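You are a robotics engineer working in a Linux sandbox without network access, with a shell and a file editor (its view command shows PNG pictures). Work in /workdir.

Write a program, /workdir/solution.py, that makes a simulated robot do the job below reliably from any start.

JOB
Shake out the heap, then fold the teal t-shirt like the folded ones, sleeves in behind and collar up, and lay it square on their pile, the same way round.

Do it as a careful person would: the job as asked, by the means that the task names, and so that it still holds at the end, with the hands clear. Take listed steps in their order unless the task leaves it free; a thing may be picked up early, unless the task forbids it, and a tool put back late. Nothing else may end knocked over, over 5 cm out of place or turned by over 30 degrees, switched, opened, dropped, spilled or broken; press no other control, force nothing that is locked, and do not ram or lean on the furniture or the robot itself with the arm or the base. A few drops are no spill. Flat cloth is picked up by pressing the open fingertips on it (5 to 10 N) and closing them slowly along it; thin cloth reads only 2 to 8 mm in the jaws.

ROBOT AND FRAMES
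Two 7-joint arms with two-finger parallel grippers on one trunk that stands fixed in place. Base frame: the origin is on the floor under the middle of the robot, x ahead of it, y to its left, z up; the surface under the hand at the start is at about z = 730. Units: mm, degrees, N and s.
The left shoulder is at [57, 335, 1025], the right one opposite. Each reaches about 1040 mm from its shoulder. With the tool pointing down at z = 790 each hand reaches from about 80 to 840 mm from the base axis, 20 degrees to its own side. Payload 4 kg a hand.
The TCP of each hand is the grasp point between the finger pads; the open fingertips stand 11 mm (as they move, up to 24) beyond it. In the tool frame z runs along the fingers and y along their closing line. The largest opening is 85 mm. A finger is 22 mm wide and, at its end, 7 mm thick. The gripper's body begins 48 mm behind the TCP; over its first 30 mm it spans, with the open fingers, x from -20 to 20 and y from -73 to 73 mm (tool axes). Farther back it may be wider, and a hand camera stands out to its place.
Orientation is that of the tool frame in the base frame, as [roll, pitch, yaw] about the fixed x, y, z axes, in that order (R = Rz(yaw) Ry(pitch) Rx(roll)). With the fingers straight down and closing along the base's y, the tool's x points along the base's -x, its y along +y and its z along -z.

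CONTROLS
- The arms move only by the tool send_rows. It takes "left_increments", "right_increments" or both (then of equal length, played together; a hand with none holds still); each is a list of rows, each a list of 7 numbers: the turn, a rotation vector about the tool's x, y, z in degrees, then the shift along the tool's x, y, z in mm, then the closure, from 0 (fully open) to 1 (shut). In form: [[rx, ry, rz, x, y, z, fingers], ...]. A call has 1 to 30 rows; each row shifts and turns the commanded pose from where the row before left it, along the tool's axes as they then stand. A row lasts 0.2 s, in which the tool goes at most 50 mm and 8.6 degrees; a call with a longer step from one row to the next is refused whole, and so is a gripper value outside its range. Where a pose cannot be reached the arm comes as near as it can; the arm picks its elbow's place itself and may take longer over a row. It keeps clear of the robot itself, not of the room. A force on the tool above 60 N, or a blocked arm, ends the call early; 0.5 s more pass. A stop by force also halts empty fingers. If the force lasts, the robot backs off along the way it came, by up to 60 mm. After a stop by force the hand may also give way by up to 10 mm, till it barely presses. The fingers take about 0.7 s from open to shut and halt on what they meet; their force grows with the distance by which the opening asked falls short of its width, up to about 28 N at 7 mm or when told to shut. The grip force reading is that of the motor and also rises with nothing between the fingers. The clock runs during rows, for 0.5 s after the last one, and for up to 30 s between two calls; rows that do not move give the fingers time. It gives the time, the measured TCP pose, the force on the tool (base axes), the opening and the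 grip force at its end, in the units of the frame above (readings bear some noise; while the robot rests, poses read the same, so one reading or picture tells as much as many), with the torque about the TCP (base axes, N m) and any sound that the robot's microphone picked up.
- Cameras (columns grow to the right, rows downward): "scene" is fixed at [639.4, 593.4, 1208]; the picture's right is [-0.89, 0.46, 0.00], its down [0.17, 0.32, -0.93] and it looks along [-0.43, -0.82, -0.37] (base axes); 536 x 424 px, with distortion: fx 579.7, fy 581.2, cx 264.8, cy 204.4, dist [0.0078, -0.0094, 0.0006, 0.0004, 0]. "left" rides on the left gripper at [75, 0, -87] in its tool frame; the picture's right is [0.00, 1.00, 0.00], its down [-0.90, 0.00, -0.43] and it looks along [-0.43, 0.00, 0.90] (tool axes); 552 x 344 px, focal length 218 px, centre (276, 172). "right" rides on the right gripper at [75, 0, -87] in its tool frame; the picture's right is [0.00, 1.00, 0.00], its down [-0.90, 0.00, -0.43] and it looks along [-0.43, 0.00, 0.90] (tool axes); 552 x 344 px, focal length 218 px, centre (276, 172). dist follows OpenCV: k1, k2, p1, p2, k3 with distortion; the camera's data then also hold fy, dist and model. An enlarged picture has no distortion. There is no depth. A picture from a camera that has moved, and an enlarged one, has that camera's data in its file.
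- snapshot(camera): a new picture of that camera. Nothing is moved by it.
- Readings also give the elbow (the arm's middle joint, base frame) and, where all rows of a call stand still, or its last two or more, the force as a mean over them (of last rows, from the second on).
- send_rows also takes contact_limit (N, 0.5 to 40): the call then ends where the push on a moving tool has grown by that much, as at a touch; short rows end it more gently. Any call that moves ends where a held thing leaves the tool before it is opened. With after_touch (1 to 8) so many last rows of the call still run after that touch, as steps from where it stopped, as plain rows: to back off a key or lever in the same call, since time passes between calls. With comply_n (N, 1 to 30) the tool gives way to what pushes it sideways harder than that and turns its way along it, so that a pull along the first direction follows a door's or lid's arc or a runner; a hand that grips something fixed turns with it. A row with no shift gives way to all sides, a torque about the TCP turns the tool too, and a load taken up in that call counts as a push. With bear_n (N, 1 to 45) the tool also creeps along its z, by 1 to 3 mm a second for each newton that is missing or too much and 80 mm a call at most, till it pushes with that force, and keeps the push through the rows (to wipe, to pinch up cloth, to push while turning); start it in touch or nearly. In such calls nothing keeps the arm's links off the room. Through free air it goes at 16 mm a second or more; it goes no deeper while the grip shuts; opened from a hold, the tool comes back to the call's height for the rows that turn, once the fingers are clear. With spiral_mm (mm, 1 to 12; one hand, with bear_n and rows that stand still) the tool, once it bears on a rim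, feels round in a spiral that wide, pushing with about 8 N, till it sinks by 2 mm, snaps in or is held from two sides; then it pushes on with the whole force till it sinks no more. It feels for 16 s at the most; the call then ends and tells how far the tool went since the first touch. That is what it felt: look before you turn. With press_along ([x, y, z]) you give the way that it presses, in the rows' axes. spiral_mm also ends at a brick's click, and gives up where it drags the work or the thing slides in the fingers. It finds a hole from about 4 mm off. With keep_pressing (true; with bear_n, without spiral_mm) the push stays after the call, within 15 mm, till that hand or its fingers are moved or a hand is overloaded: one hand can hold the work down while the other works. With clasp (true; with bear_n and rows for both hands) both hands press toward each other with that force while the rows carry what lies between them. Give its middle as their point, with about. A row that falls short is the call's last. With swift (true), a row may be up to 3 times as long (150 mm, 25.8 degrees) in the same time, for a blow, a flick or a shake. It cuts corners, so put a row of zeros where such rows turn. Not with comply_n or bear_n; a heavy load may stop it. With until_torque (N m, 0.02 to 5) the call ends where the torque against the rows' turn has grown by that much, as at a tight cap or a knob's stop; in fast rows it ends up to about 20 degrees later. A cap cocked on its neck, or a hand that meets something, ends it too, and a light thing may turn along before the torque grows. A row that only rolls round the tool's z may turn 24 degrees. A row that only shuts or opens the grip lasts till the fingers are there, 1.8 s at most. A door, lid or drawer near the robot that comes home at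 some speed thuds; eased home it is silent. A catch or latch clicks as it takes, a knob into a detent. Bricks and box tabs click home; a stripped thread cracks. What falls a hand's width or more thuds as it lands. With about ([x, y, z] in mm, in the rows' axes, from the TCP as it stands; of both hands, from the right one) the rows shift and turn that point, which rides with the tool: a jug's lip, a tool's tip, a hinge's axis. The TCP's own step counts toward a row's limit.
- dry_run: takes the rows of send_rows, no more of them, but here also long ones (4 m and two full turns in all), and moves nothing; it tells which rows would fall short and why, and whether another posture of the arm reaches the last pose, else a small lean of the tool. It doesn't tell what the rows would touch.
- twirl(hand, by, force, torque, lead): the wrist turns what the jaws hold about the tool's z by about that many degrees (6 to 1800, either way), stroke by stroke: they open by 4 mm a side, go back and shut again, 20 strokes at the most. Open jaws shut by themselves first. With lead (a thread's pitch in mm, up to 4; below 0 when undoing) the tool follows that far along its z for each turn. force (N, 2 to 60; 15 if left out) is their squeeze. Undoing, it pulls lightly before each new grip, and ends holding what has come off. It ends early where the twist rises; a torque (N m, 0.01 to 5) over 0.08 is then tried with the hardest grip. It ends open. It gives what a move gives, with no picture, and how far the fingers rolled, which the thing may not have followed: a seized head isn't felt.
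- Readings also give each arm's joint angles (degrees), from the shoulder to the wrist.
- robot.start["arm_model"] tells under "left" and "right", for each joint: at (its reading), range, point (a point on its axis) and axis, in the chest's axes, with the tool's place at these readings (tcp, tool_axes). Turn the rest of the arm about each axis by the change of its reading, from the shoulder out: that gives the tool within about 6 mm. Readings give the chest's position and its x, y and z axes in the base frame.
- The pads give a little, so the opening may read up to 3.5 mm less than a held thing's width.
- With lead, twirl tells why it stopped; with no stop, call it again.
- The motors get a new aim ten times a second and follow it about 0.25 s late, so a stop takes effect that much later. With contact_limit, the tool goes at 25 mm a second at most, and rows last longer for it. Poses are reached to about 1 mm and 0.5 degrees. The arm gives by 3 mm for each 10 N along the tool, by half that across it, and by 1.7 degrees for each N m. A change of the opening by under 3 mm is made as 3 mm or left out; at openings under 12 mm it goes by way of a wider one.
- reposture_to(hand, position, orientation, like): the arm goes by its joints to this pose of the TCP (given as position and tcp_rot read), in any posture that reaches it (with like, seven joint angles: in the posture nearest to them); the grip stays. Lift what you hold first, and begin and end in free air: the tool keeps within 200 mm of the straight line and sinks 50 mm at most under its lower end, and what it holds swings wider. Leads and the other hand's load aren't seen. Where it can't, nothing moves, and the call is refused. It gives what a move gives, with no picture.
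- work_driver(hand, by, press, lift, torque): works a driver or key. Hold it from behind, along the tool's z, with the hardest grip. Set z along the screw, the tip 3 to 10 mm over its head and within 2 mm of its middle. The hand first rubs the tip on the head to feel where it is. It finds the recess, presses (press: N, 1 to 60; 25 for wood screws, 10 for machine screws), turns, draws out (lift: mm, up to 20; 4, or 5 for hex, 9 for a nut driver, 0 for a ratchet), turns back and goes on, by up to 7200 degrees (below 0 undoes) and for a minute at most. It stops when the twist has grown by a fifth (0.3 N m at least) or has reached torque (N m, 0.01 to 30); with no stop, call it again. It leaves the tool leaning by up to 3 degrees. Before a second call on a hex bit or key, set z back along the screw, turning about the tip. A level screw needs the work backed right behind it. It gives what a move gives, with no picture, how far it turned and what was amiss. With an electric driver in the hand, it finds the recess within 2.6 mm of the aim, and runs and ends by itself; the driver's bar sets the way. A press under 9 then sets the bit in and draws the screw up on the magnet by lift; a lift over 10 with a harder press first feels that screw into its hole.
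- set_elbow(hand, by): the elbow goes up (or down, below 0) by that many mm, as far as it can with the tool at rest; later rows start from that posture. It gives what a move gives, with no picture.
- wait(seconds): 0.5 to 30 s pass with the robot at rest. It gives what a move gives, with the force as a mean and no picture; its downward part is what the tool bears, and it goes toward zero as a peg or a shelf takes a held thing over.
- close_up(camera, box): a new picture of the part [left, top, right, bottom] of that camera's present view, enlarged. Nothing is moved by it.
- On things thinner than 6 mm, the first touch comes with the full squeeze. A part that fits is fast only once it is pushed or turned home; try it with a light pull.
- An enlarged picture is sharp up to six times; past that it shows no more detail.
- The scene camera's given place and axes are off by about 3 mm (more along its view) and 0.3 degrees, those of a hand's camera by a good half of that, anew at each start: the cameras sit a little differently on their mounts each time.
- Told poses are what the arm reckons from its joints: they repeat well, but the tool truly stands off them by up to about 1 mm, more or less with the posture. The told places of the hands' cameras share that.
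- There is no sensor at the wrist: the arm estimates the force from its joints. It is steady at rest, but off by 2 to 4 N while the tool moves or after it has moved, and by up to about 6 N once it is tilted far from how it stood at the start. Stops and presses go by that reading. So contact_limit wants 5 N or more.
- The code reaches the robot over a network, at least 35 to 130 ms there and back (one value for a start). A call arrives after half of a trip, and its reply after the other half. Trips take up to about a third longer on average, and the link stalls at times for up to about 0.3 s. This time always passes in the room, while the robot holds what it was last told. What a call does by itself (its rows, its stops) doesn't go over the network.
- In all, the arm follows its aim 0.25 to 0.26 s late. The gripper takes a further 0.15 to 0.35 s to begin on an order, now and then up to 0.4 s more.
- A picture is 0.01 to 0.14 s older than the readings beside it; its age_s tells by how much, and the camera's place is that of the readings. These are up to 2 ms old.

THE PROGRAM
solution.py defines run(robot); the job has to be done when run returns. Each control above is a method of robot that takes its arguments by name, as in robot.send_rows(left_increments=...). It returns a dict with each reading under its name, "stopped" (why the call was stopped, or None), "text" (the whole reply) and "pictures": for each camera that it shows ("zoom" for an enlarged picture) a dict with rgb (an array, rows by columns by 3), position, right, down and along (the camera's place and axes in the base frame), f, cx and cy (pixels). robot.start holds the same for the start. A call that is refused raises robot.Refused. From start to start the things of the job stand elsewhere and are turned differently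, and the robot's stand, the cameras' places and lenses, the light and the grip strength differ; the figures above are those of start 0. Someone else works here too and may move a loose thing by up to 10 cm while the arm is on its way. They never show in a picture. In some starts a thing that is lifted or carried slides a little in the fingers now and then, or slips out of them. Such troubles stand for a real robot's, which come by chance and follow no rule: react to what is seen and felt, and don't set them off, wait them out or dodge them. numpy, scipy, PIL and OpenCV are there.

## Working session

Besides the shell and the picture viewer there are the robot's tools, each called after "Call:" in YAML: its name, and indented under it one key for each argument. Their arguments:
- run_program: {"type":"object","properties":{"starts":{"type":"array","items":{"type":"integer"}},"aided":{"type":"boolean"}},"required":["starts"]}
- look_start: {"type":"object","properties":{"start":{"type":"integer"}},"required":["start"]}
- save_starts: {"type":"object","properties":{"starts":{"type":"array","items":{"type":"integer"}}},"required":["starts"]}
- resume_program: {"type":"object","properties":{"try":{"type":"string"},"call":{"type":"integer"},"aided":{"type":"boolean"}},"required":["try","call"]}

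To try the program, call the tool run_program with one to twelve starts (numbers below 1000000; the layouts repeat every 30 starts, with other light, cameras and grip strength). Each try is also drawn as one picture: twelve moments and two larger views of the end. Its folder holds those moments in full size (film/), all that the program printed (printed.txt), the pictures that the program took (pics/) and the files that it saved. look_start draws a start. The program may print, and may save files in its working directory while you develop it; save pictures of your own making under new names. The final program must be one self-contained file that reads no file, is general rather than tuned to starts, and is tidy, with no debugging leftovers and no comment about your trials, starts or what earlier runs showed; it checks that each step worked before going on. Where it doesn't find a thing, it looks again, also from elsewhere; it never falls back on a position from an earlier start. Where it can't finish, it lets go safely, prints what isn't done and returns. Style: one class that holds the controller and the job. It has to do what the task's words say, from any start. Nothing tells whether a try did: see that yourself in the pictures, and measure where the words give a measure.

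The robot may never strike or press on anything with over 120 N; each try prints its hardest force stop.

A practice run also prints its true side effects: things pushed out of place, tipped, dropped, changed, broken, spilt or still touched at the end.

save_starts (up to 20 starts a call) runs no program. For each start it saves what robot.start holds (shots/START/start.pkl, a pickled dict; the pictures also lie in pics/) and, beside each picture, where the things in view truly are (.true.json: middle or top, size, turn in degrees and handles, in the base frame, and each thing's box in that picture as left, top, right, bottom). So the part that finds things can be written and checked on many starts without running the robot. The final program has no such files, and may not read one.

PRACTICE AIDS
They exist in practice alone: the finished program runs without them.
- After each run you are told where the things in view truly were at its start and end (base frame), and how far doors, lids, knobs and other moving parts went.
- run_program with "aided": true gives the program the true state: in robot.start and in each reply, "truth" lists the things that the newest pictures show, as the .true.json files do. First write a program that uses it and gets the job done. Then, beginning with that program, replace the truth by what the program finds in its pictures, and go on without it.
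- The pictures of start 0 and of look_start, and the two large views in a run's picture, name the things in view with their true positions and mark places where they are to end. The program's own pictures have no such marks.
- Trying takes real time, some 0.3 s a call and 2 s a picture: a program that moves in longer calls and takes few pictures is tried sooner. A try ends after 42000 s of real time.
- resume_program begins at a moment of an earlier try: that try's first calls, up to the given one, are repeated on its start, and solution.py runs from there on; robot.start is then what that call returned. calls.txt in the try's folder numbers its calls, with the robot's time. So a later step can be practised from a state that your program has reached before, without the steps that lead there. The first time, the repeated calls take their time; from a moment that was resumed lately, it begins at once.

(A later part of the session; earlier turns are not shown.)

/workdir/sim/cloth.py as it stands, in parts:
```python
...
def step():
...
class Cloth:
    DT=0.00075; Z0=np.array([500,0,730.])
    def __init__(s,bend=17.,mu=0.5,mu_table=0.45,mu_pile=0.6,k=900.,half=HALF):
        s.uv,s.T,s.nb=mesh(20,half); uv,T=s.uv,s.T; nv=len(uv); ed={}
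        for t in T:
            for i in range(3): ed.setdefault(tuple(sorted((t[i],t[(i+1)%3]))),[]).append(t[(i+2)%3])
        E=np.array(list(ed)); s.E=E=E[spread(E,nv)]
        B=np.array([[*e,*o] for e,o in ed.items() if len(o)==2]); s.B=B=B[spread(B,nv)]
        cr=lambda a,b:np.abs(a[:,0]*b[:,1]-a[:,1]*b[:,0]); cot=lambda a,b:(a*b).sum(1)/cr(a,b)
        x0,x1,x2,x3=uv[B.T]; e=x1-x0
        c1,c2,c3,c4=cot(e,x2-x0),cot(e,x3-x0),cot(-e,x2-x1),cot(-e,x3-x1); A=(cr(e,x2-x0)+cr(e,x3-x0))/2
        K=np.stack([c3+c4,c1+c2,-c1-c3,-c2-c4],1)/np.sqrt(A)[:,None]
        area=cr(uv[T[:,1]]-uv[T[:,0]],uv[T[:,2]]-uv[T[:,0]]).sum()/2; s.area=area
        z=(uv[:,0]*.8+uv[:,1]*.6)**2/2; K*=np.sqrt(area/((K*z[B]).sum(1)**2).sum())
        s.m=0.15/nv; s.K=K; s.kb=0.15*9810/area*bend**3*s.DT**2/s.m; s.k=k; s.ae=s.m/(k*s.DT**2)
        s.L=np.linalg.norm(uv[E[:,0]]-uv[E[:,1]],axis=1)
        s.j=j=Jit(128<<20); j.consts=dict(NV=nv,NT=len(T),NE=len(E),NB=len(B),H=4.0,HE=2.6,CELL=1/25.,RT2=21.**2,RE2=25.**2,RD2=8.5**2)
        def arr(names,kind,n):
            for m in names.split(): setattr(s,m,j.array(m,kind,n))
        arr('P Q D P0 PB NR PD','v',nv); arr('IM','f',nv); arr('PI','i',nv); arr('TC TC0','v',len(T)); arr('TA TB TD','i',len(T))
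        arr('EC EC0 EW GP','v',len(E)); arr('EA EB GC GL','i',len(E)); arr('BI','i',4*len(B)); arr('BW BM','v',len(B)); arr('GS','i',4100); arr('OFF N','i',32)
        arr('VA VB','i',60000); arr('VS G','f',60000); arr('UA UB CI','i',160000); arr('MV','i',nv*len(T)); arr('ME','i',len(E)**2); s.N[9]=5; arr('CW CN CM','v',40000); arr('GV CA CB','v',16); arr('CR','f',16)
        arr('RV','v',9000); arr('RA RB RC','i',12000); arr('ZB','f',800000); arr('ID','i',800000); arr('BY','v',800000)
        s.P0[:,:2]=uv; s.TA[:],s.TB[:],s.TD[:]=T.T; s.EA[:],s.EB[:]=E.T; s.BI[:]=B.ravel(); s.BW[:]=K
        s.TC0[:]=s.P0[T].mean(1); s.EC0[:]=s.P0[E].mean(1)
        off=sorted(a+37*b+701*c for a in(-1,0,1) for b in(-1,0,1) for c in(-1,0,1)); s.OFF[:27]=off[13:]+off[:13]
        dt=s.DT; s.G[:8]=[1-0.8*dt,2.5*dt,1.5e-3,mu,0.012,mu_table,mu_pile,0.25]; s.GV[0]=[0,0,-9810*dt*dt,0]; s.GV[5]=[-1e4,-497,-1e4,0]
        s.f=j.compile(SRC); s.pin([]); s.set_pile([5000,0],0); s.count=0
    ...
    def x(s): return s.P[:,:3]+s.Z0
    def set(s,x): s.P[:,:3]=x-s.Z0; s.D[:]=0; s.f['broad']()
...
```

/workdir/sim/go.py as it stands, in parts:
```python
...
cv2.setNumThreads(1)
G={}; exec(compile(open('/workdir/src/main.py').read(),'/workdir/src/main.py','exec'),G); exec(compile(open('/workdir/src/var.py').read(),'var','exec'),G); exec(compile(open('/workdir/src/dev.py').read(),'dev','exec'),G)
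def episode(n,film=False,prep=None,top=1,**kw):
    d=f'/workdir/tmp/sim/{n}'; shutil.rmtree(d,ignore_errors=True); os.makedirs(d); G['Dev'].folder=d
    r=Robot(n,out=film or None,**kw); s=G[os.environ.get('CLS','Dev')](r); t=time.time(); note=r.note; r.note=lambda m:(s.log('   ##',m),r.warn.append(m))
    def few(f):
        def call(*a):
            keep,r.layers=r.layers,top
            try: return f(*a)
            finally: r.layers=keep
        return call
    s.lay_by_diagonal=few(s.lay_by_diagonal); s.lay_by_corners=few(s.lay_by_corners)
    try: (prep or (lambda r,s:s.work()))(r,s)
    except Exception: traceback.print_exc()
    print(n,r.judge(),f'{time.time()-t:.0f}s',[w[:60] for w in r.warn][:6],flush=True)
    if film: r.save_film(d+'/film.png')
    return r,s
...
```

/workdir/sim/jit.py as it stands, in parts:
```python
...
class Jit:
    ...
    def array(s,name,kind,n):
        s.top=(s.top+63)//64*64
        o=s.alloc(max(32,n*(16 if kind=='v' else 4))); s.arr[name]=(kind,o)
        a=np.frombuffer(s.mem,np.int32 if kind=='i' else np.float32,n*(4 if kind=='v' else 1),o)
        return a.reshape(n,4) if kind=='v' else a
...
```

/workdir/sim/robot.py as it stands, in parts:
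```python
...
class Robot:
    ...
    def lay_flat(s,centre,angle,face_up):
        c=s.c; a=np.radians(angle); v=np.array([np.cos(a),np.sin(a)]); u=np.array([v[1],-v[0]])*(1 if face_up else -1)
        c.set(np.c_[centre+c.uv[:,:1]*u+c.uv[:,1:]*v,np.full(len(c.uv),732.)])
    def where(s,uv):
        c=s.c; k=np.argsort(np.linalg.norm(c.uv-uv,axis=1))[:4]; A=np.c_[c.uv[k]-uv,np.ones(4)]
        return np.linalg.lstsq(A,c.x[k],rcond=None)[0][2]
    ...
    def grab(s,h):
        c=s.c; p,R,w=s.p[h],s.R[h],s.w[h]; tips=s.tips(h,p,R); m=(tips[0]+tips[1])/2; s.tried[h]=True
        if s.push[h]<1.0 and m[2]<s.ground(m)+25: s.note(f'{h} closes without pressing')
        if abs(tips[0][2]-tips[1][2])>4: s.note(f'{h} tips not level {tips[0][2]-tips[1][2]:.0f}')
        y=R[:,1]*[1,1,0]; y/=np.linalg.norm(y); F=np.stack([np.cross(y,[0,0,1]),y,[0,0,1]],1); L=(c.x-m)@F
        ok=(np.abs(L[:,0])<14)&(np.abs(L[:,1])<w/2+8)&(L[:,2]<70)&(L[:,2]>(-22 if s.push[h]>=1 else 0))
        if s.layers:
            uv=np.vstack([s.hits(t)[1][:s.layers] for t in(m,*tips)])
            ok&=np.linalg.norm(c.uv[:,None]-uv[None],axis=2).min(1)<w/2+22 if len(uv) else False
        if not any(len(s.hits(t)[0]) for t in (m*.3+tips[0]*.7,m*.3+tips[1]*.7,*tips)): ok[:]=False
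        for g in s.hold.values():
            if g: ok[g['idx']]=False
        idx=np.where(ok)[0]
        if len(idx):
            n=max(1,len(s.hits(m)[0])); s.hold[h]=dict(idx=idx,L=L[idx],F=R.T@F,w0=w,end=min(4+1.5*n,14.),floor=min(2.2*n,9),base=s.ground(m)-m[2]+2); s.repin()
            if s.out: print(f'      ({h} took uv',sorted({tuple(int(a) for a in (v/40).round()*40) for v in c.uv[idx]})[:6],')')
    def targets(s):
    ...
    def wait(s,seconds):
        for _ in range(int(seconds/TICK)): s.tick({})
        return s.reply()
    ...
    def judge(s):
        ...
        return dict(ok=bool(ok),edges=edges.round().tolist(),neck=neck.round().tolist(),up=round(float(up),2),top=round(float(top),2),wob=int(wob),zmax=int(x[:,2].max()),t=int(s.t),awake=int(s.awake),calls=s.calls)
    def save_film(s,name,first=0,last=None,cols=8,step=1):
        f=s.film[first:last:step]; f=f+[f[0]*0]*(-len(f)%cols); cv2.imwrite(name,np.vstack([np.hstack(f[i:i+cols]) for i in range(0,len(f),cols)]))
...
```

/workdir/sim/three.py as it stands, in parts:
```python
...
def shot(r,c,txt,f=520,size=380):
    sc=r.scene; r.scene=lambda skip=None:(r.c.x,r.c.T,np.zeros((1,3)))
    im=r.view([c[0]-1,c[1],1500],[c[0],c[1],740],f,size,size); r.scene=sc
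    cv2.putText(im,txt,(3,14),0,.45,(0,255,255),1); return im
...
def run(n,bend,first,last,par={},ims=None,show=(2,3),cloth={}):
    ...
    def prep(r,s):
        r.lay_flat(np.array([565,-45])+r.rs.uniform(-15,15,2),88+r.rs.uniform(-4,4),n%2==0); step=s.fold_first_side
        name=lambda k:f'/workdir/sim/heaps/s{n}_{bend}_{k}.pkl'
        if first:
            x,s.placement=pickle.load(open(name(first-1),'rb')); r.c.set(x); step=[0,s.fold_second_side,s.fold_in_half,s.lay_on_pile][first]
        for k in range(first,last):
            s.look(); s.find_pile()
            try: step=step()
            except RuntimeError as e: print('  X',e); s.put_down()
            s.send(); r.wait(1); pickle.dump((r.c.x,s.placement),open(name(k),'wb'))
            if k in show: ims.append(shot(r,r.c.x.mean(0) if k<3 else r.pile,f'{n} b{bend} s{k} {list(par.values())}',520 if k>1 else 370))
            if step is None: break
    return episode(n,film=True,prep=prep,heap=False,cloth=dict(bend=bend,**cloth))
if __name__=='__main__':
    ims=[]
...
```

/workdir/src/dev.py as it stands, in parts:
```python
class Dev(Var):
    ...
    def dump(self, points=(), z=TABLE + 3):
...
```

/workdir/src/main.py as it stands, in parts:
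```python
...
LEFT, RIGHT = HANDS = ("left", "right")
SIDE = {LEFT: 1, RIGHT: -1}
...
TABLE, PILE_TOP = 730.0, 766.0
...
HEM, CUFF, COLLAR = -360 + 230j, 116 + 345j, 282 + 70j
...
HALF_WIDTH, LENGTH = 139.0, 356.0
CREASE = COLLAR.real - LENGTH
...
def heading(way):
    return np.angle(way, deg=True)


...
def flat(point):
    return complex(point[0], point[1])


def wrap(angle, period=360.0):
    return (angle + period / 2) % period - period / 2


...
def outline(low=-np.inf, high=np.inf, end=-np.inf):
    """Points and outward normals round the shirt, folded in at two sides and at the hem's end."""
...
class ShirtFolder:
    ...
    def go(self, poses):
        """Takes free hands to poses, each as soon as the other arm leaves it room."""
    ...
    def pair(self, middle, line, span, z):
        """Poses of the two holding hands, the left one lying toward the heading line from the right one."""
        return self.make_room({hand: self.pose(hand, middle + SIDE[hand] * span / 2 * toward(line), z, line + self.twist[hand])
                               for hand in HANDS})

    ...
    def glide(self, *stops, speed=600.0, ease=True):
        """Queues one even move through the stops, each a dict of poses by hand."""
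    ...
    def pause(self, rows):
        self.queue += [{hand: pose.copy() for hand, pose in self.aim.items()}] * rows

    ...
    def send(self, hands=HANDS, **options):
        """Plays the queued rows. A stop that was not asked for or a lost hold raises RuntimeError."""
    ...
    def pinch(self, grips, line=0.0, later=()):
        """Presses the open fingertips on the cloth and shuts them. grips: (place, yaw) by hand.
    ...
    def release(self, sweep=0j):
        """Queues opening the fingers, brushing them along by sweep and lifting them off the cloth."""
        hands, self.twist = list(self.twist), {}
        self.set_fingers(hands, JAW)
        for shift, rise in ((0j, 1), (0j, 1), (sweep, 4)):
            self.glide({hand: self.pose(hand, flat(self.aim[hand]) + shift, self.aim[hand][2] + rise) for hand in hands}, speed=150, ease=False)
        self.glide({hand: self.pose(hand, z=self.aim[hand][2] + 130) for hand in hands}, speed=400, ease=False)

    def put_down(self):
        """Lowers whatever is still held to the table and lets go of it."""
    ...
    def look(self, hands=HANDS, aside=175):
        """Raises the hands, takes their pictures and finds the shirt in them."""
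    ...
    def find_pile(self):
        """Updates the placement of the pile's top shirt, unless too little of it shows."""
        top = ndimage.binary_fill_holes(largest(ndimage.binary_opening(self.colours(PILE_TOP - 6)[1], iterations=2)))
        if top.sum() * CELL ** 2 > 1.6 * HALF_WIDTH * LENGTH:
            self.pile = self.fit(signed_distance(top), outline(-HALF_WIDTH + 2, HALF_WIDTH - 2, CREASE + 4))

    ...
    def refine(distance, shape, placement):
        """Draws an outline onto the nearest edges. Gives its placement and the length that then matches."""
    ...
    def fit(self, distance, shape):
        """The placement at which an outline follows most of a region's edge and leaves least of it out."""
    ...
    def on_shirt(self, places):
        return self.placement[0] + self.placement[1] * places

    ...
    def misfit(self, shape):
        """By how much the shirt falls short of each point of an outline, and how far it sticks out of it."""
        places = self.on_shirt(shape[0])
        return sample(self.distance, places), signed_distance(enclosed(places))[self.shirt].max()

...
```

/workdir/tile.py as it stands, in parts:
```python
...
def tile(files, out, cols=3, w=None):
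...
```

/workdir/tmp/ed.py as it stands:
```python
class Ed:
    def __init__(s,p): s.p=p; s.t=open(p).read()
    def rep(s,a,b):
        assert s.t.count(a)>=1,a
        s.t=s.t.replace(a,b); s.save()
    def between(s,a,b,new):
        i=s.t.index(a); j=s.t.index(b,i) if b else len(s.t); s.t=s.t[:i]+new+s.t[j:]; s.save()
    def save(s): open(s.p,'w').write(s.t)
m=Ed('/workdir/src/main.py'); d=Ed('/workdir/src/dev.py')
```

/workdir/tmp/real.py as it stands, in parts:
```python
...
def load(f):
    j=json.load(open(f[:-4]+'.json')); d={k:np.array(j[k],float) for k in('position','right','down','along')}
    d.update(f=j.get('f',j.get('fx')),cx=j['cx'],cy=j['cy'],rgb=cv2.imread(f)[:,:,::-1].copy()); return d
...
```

View /workdir/tmp/a.png

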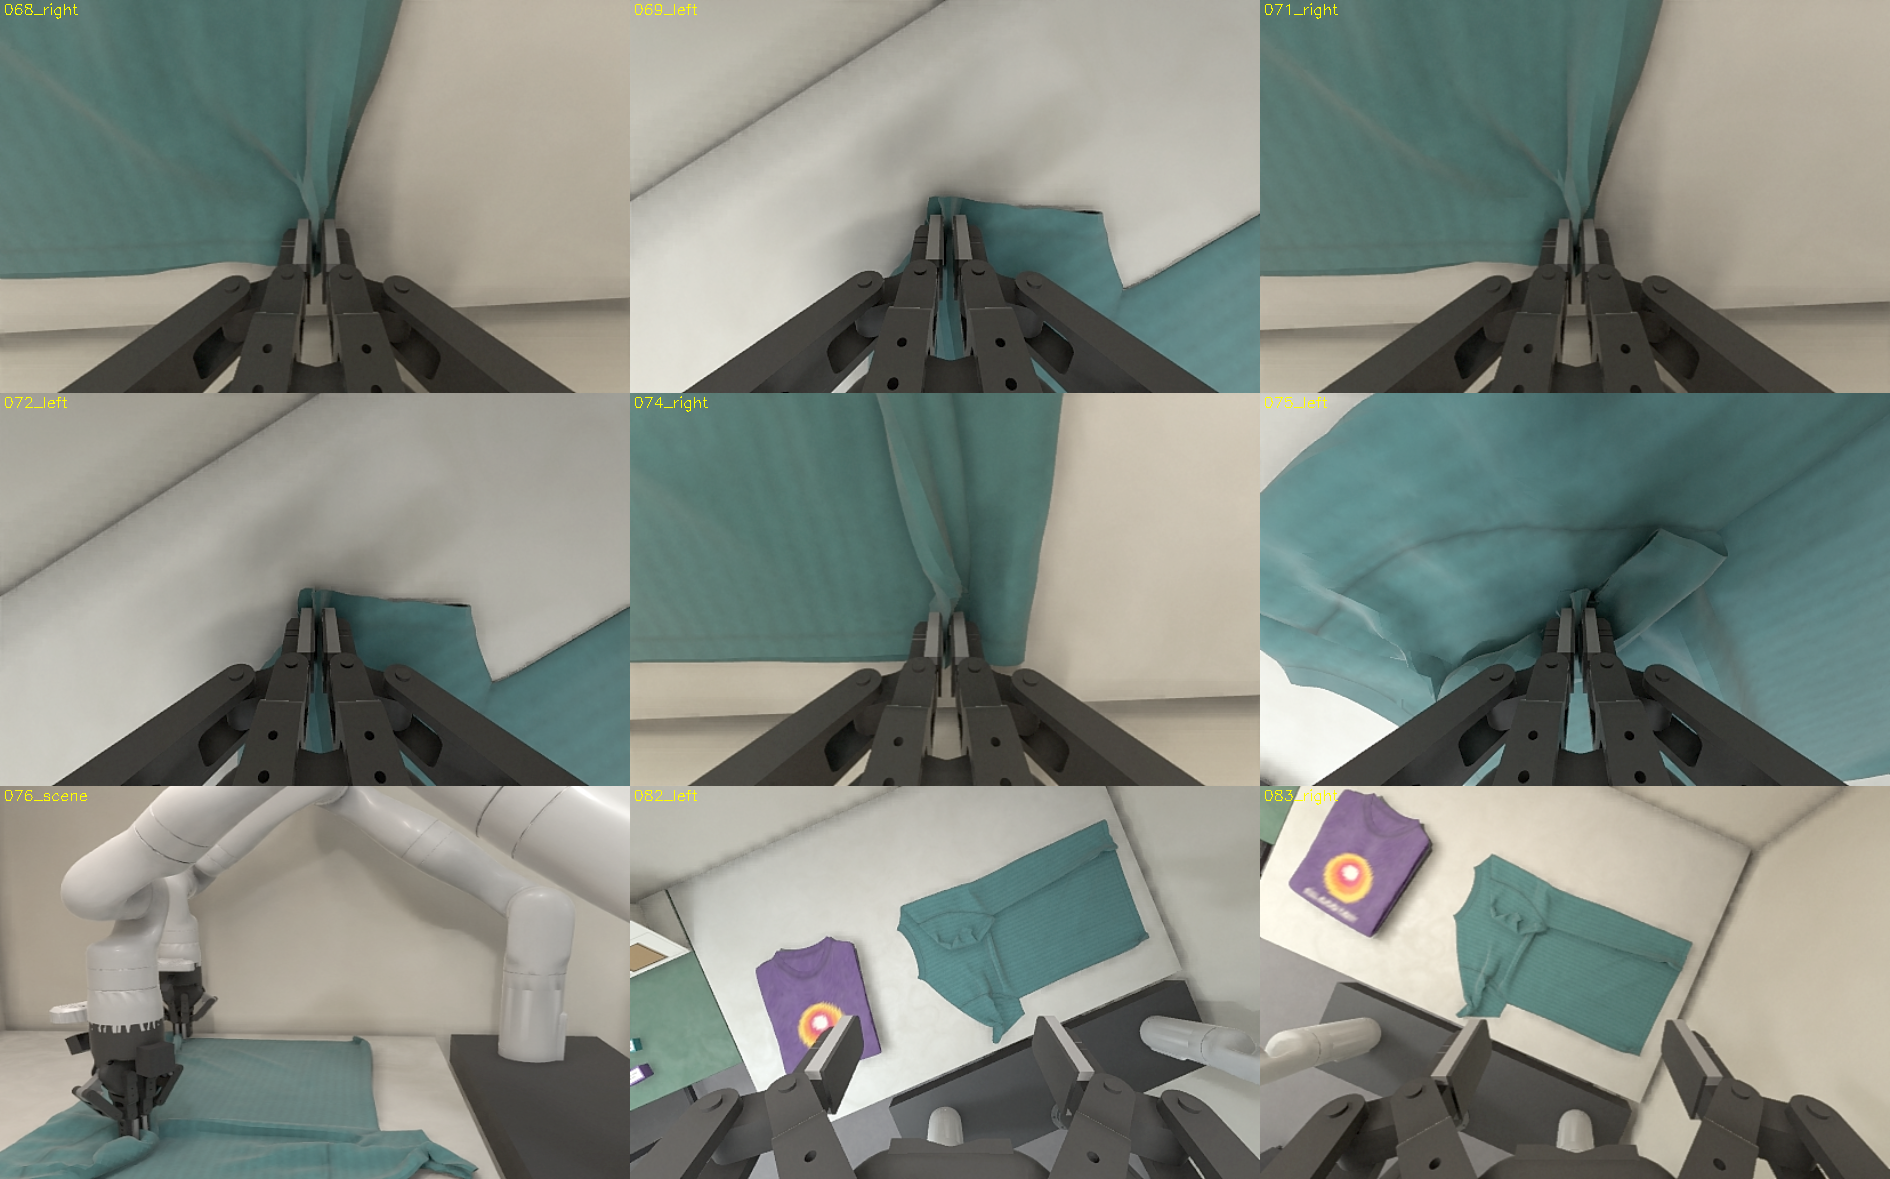

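```bash
cd /workdir; cp src/main.py tmp/main_v2.py; sed -i 's/bend=17.,mu=0.5,mu_table=0.45,mu_pile=0.6/bend=9.,mu=0.7,mu_table=0.6,mu_pile=0.7/' sim/cloth.py
cat > src/var.py <<'E'


class Var(ShirtFolder):
    H2, UIN, ULIFT, UTOP = 230, 45, 230, 300

    def fold_under(self, side):
        origin, axis = self.placement
        line, inward = 90 + wrap(heading(axis) - 90, 180), -1j * side * axis
        ends = sorted((self.on_shirt(along + 1j * side * HALF_WIDTH) for along in (HEM.real + 6, 236)), key=np.imag)
        grips = {RIGHT: (ends[0], line), LEFT: (ends[1], line)}
        middle, span = (ends[0] + ends[1]) / 2, abs(ends[0] - ends[1]) + 3
        self.pinch(grips, line, [(middle + 220 * inward, line, span)])
        H = self.H2
        self.glide(self.pair(middle + 30 * inward, line, span, TABLE + 25), self.pair(middle + (H - 5) * inward, line, span, TABLE + H), speed=350)
        self.pause(1)
        self.glide(self.pair(middle + 35 * inward, line, span, TABLE + 30), self.pair(middle + 14 * inward, line, span, TABLE + 8), speed=300)
        self.release(-30 * inward)

    def u1(self):
        self.placement = self.fit(self.distance, outline())
        self.fold_under(-1)
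        return self.u2

    def u2(self):
        self.fold_under(1)
        return self.u3

    def u3(self):
        shape = outline(-HALF_WIDTH, HALF_WIDTH)
        self.placement = self.refine(self.distance, shape, self.placement)[0]
        self.misfit(shape)
        axis = self.placement[1]
        line = heading(axis) + 90
        grips = {hand: (self.on_shirt(CREASE + 1j * SIDE[hand] * (HALF_WIDTH - self.UIN)), line) for hand in HANDS}
        line = 90 + wrap(line - 90)
        if line < 45: line += 360 * 0
        middle, span = (grips[LEFT][0] + grips[RIGHT][0]) / 2, abs(grips[LEFT][0] - grips[RIGHT][0]) + 3
        origin, way = self.pile
        final, lift = heading(way) + 90, self.ULIFT
        held = CREASE + 14
        places = np.r_[middle + 270 * axis, middle + 100 * axis, origin + way * (held + np.array([340 - 120j, 260 - 10j, 130, 0]))]
        keys = np.c_[places.real, places.imag, [line, line, final - 35, final - 5, final, final],
                     [TABLE + self.UTOP, TABLE + lift, *(PILE_TOP + np.array([lift, lift, min(lift, 50 + 0.3 * lift), 18]))]]
        walked = np.r_[0, np.cumsum(np.hypot(np.abs(np.diff(places)), np.diff(keys[:, 3])))]
        path = PchipInterpolator(walked, keys)(np.linspace(0, walked[-1], 25))
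        self.pinch(grips, line, [(flat(key), key[2], span) for key in path[::6]])
        self.glide(self.pair(middle + 20 * axis, line, span, TABLE + 25), self.pair(flat(path[0]), line, span, path[0][3]), speed=300)
        self.glide(*(self.pair(flat(key), key[2], span, key[3]) for key in path), speed=250)
        self.release(-30 * way)
        self.placement = self.pile
E
cat > sim/uu.py <<'E'
from three import *
BASE={k:v for k,v in vars(G['Var']).items() if k.isupper()}
def run(n,bend,first,last,par={},ims=None,show=(2,3),cloth={}):
    for k,v in {**BASE,**par}.items(): setattr(G['Var'],k,v)
    def prep(r,s):
        r.lay_flat(np.array([590,-130])+r.rs.uniform(-15,15,2),-90+r.rs.uniform(-4,4),True); step=s.u1
        name=lambda k:f'/workdir/sim/heaps/u{n}_{bend}_{k}.pkl'
        if first:
            x,s.placement=pickle.load(open(name(first-1),'rb')); r.c.set(x); step=[0,s.u2,s.u3][first]
        for k in range(first,last):
            s.look(); s.find_pile()
            try: step=step()
            except RuntimeError as e: print('  X',e); s.put_down()
            s.send(); r.wait(1); pickle.dump((r.c.x,s.placement),open(name(k),'wb'))
            if k in show: ims.append(shot(r,r.c.x.mean(0) if k<2 else r.pile,f'{n} b{bend} s{k} {list(par.values())}',520 if k>1 else 370))
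            if step is None: break
    return episode(n,film=True,prep=prep,heap=False,cloth=dict(bend=bend,**cloth))
if __name__=='__main__':
    ims=[]
    for a in eval(sys.argv[1]): run(*a,ims=ims,show=eval(os.environ.get('SHOW','(0,1,2)')))
    tile(ims,sys.argv[2] if len(sys.argv)>2 else '/workdir/tmp/a.png',int(os.environ.get('COLS',5)))
E
cd sim; (time python3 uu.py "[(0,9,0,3),(0,9,2,3,dict(UIN=15)),(0,9,2,3,dict(UIN=65))]" /workdir/tmp/b.png) 2>&1 | grep -v took | tail -20 & (python3 uu.py "[(2,12,0,3),(2,12,2,3,dict(ULIFT=380,UTOP=380)),(2,12,2,3,dict(ULIFT=150))]" /workdir/tmp/c.png) 2>&1 | grep -v took | tail; wait; cd ..; python3 -c "
import cv2,numpy as np
cv2.imwrite('tmp/a.png',np.vstack([cv2.imread('tmp/b.png'),cv2.imread('tmp/c.png')]))"
```

```text
0 {'ok': False, 'edges': [-9.0, -13.0, -34.0, 16.0], 'neck': [120.0, -8.0], 'up': 0.95, 'top': 1.0, 'wob': 26, 'zmax': 820, 't': 107, 'awake': 21, 'calls': 24} 10s []
0 {'ok': False, 'edges': [-11.0, -8.0, -50.0, 80.0], 'neck': [125.0, 3.0], 'up': 0.97, 'top': 1.0, 'wob': 111, 'zmax': 818, 't': 38, 'awake': 10, 'calls': 8} 5s []
0 {'ok': False, 'edges': [-16.0, -6.0, -60.0, 4.0], 'neck': [125.0, -16.0], 'up': 0.96, 'top': 1.0, 'wob': 86, 'zmax': 827, 't': 36, 'awake': 11, 'calls': 8} 6s ['right REPOSTURE refused [497. -55. 888.] [  56.   66.    8. ', 'right SHORT 5 1 at [485. -70. 945.] q [ -79.  -98.  -84.  14', 'SELF left wrist right cam 7 at [425. 470. 918.] [444. 319. 9']

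real	0m21.341s
user	0m20.731s
sys	0m0.348s
2 {'ok': False, 'edges': [-18.0, -9.0, -33.0, 25.0], 'neck': [121.0, -12.0], 'up': 0.96, 'top': 1.0, 'wob': 29, 'zmax': 817, 't': 107, 'awake': 20, 'calls': 24} 10s []
2 {'ok': False, 'edges': [-38.0, -80.0, -1.0, 15.0], 'neck': [41.0, -1.0], 'up': 0.62, 'top': 0.77, 'wob': 39, 'zmax': 837, 't': 39, 'awake': 11, 'calls': 8} 6s []
2 {'ok': False, 'edges': [-19.0, -7.0, -48.0, 29.0], 'neck': [125.0, -0.0], 'up': 0.96, 'top': 1.0, 'wob': 51, 'zmax': 821, 't': 38, 'awake': 10, 'calls': 8} 6s []
```

View /workdir/tmp/a.png

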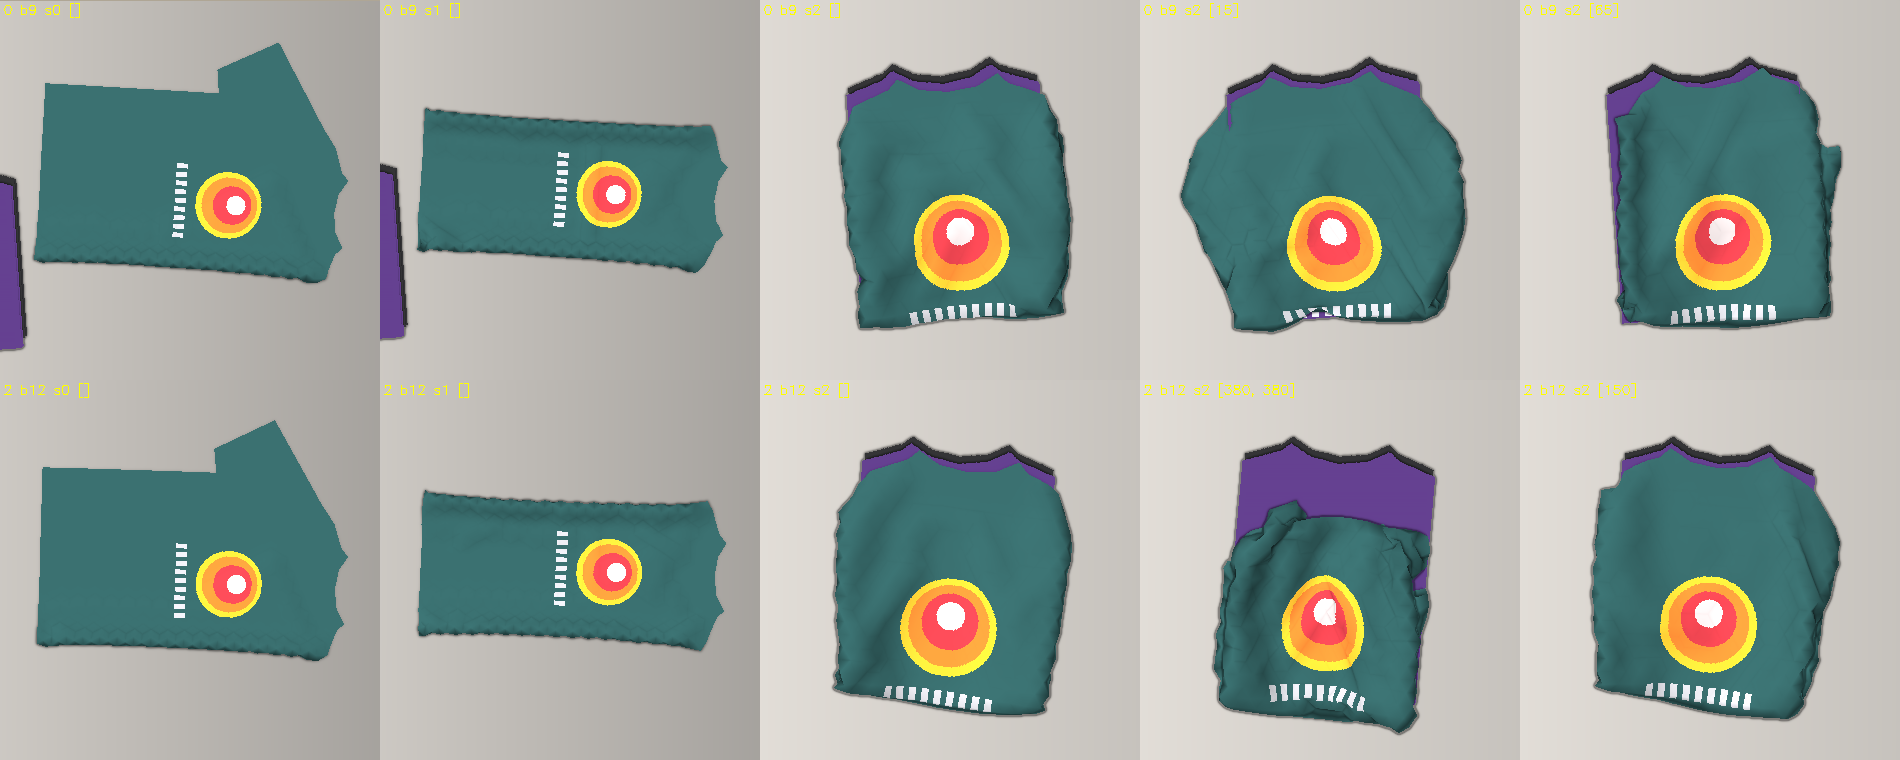

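```bash
cd /workdir/sim; (SHOW="(1,2,3)" python3 three.py "[(1,9,0,4),(1,9,3,4,dict(LIFT=100)),(1,9,3,4,dict(LIFT=230))]" /workdir/tmp/b.png) 2>&1 | grep -v took | tail -20 & (SHOW="(1,2,3)" python3 three.py "[(2,12,0,4),(2,12,3,4,dict(LIFT=100)),(2,12,3,4,dict(LIFT=230))]" /workdir/tmp/c.png) 2>&1 | grep -v took | tail; wait; cd ..; python3 -c "
import cv2,numpy as np
cv2.imwrite('tmp/a.png',np.vstack([cv2.imread('tmp/b.png'),cv2.imread('tmp/c.png')]))"
```

```text
2 {'ok': False, 'edges': [2.0, -37.0, -11.0, 41.0], 'neck': [93.0, 17.0], 'up': 0.94, 'top': 1.0, 'wob': 28, 'zmax': 822, 't': 141, 'awake': 23, 'calls': 32} 13s []
2 {'ok': False, 'edges': [3.0, -42.0, -13.0, 28.0], 'neck': [79.0, 36.0], 'up': 0.86, 'top': 0.96, 'wob': 45, 'zmax': 822, 't': 35, 'awake': 9, 'calls': 7} 6s []
2 {'ok': False, 'edges': [-6.0, -37.0, -24.0, 46.0], 'neck': [90.0, -5.0], 'up': 0.96, 'top': 1.0, 'wob': 42, 'zmax': 827, 't': 36, 'awake': 9, 'calls': 8} 6s []
1 {'ok': False, 'edges': [-7.0, -42.0, -26.0, 33.0], 'neck': [49.0, 7.0], 'up': 0.86, 'top': 0.97, 'wob': 107, 'zmax': 833, 't': 139, 'awake': 22, 'calls': 32} 13s []
1 {'ok': False, 'edges': [-9.0, -42.0, -22.0, 40.0], 'neck': [-16.0, 13.0], 'up': 0.74, 'top': 0.82, 'wob': 118, 'zmax': 828, 't': 35, 'awake': 10, 'calls': 7} 7s []
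1 {'ok': False, 'edges': [-7.0, -35.0, -34.0, 54.0], 'neck': [74.0, 19.0], 'up': 0.92, 'top': 0.99, 'wob': 27, 'zmax': 822, 't': 36, 'awake': 10, 'calls': 8} 6s []
```

View /workdir/tmp/a.png

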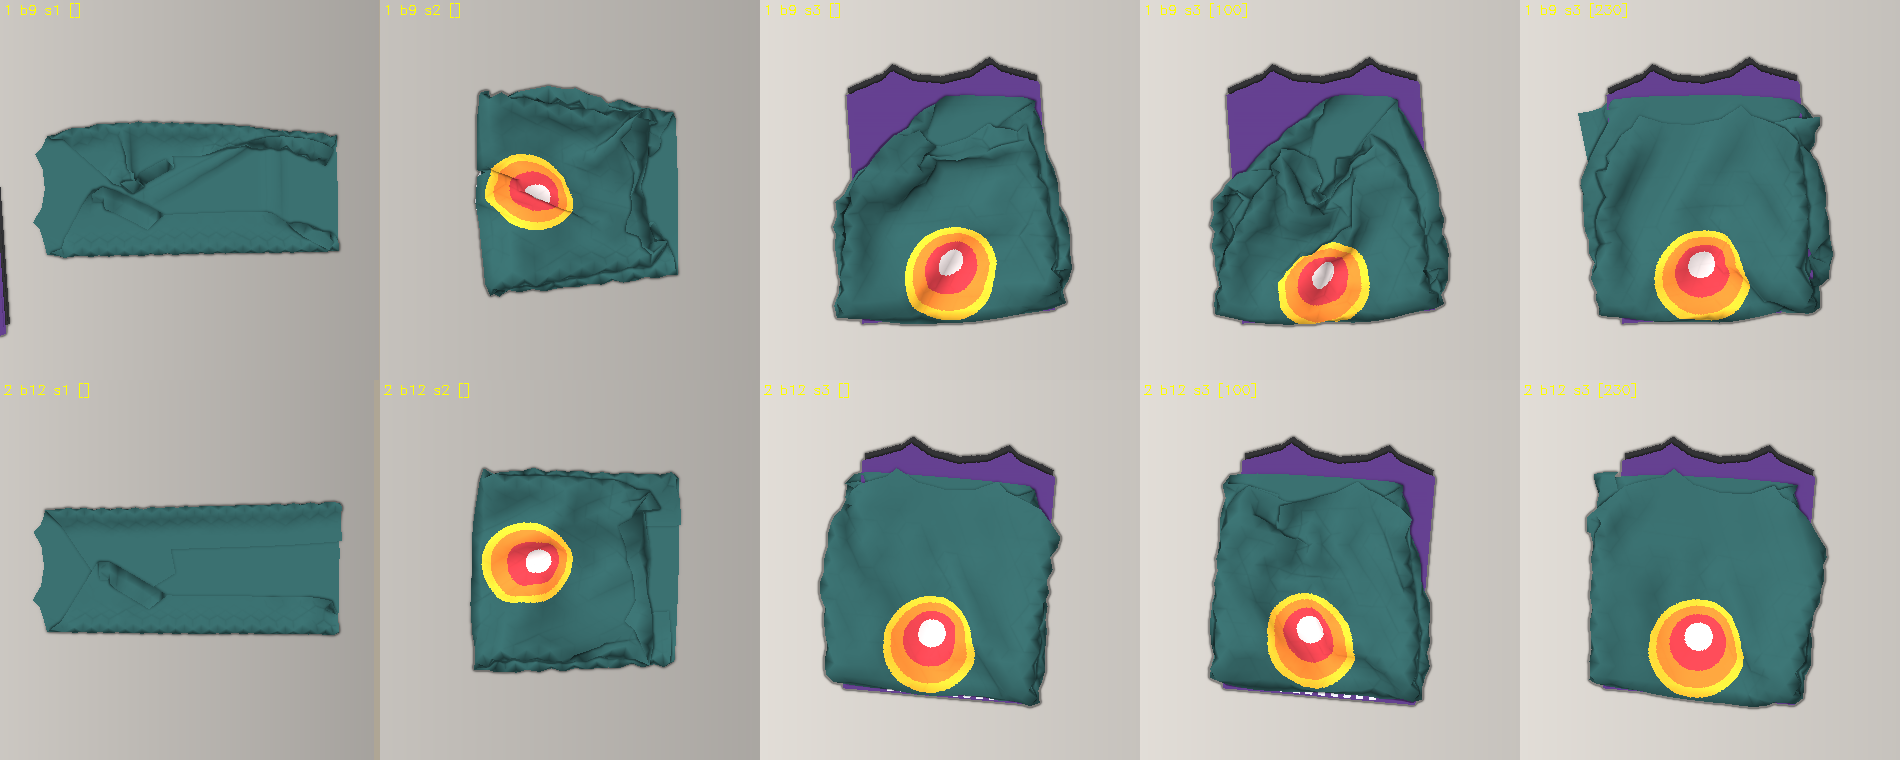

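```bash
cd /workdir; python3 - <<'E'
exec(open('/workdir/tmp/ed.py').read())
r=Ed('/workdir/sim/robot.py')
r.rep("    def save_film(","""    def profile(s,c0=None,ang=None):
        c=s.c; a=np.radians(s.pile[2] if ang is None else ang); U=np.array([[np.cos(a),np.sin(a)],[-np.sin(a),np.cos(a)]]); L=(c.x[:,:2]-(s.pile[:2] if c0 is None else c0))@U.T
        m=np.zeros((900,900),'u1')
        for t in c.T: cv2.fillConvexPoly(m,(L[t]+450).astype('i4'),1)
        lo,hi=L[:,0].min(),L[:,0].max(); ks=np.linspace(lo+20,hi-60,8).astype(int)+450
        e=np.array([np.where(m[:,k])[0][[0,-1]]-450 for k in ks])
        return f'x {lo:.0f}..{hi:.0f} R {e[:,0].tolist()} L {e[:,1].tolist()} z {np.percentile(c.x[:,2],[90,100]).round().tolist()}'
    def save_film(""")
u=Ed('/workdir/sim/uu.py')
u.rep("            if step is None: break","""            if k==1: print('   strip',r.profile(r.where([0,-40])[:2],np.angle(s.placement[1],deg=True)))
            if k==2: print('   final',r.profile(),par)
            if step is None: break""")
g=Ed('/workdir/sim/go.py')
g.rep("    print(n,r.judge(),","    if not os.environ.get('Q'): print(n,r.judge(),")
r.rep("if s.out: print(f'      ({h} took","if s.out and not os.environ.get('Q'): print(f'      ({h} took")
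v=Ed('/workdir/src/var.py')
v.rep("H2, UIN, ULIFT, UTOP = 230, 45, 230, 300","H2, UIN, ULIFT, UTOP, TAUT, W, CT = 230, 45, 230, 300, 14, 132, 3")
v.rep("abs(ends[0] - ends[1]) + 3","abs(ends[0] - ends[1]) + self.TAUT")
v.rep("1j * side * HALF_WIDTH","1j * side * self.W")
v.rep("abs(grips[LEFT][0] - grips[RIGHT][0]) + 3","abs(grips[LEFT][0] - grips[RIGHT][0]) + self.CT")
E
cat > sim/par.sh <<'E'
#!/bin/bash
# par.sh script listA listB
cd /workdir/sim; export Q=1
python3 $1 "$2" /workdir/tmp/b.png > /workdir/tmp/o0 2>&1 &
python3 $1 "$3" /workdir/tmp/c.png > /workdir/tmp/o1 2>&1; wait; cat /workdir/tmp/o0 /workdir/tmp/o1 | cut -c1-220
cd ..; python3 -c "
import cv2,numpy as np
a,b=cv2.imread('tmp/b.png'),cv2.imread('tmp/c.png'); w=max(a.shape[1],b.shape[1])
cv2.imwrite('tmp/a.png',np.vstack([np.pad(i,((0,0),(0,w-i.shape[1]),(0,0))) for i in (a,b)]))"
E
chmod +x sim/par.sh; SHOW="(1,2)" sim/par.sh uu.py "[(0,9,0,3),(0,9,2,3,dict(UIN=55)),(0,9,2,3,dict(UIN=55,CT=10)),(0,9,2,3,dict(UIN=50,ULIFT=300))]" "[(2,12,0,3),(2,12,2,3,dict(UIN=55)),(2,12,2,3,dict(UIN=55,CT=10)),(2,12,2,3,dict(UIN=50,ULIFT=300))]"
```

```text
   strip x -319..314 R [-138, -132, -133, -133, -133, -135, -136, -143] L [146, 145, 141, 141, 137, 140, 142, 152] z [749.0, 757.0]
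   final x -191..166 R [-138, -156, -162, -161, -163, -170, -173, -152] L [126, 134, 135, 140, 143, 150, 159, 145] z [798.0, 828.0] {}
   final x -193..166 R [-151, -157, -162, -161, -166, -168, -169, -157] L [134, 136, 136, 139, 143, 145, 135, 139] z [797.0, 829.0] {'UIN': 55}
   final x -193..167 R [-157, -160, -160, -162, -169, -175, -170, -146] L [135, 136, 135, 136, 136, 138, 141, 137] z [796.0, 817.0] {'UIN': 55, 'CT': 10}
   final x -196..166 R [-138, -150, -152, -149, -158, -163, -156, -142] L [141, 151, 160, 164, 173, 165, 133, 130] z [802.0, 820.0] {'UIN': 50, 'ULIFT': 300}
   strip x -319..315 R [-136, -133, -132, -132, -133, -134, -135, -139] L [144, 144, 140, 141, 137, 139, 140, 148] z [749.0, 757.0]
   final x -197..165 R [-142, -149, -154, -158, -163, -169, -163, -156] L [133, 137, 142, 147, 151, 153, 156, 146] z [795.0, 817.0] {}
   final x -199..163 R [-142, -152, -159, -159, -160, -161, -153, -153] L [130, 137, 142, 147, 153, 154, 154, 150] z [795.0, 813.0] {'UIN': 55}
   final x -200..161 R [-136, -143, -147, -154, -157, -166, -164, -162] L [127, 138, 139, 143, 146, 146, 145, 140] z [799.0, 814.0] {'UIN': 55, 'CT': 10}
   final x -197..162 R [-135, -139, -139, -145, -145, -144, -137, -119] L [138, 140, 145, 155, 158, 165, 156, 148] z [807.0, 824.0] {'UIN': 50, 'ULIFT': 300}
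```

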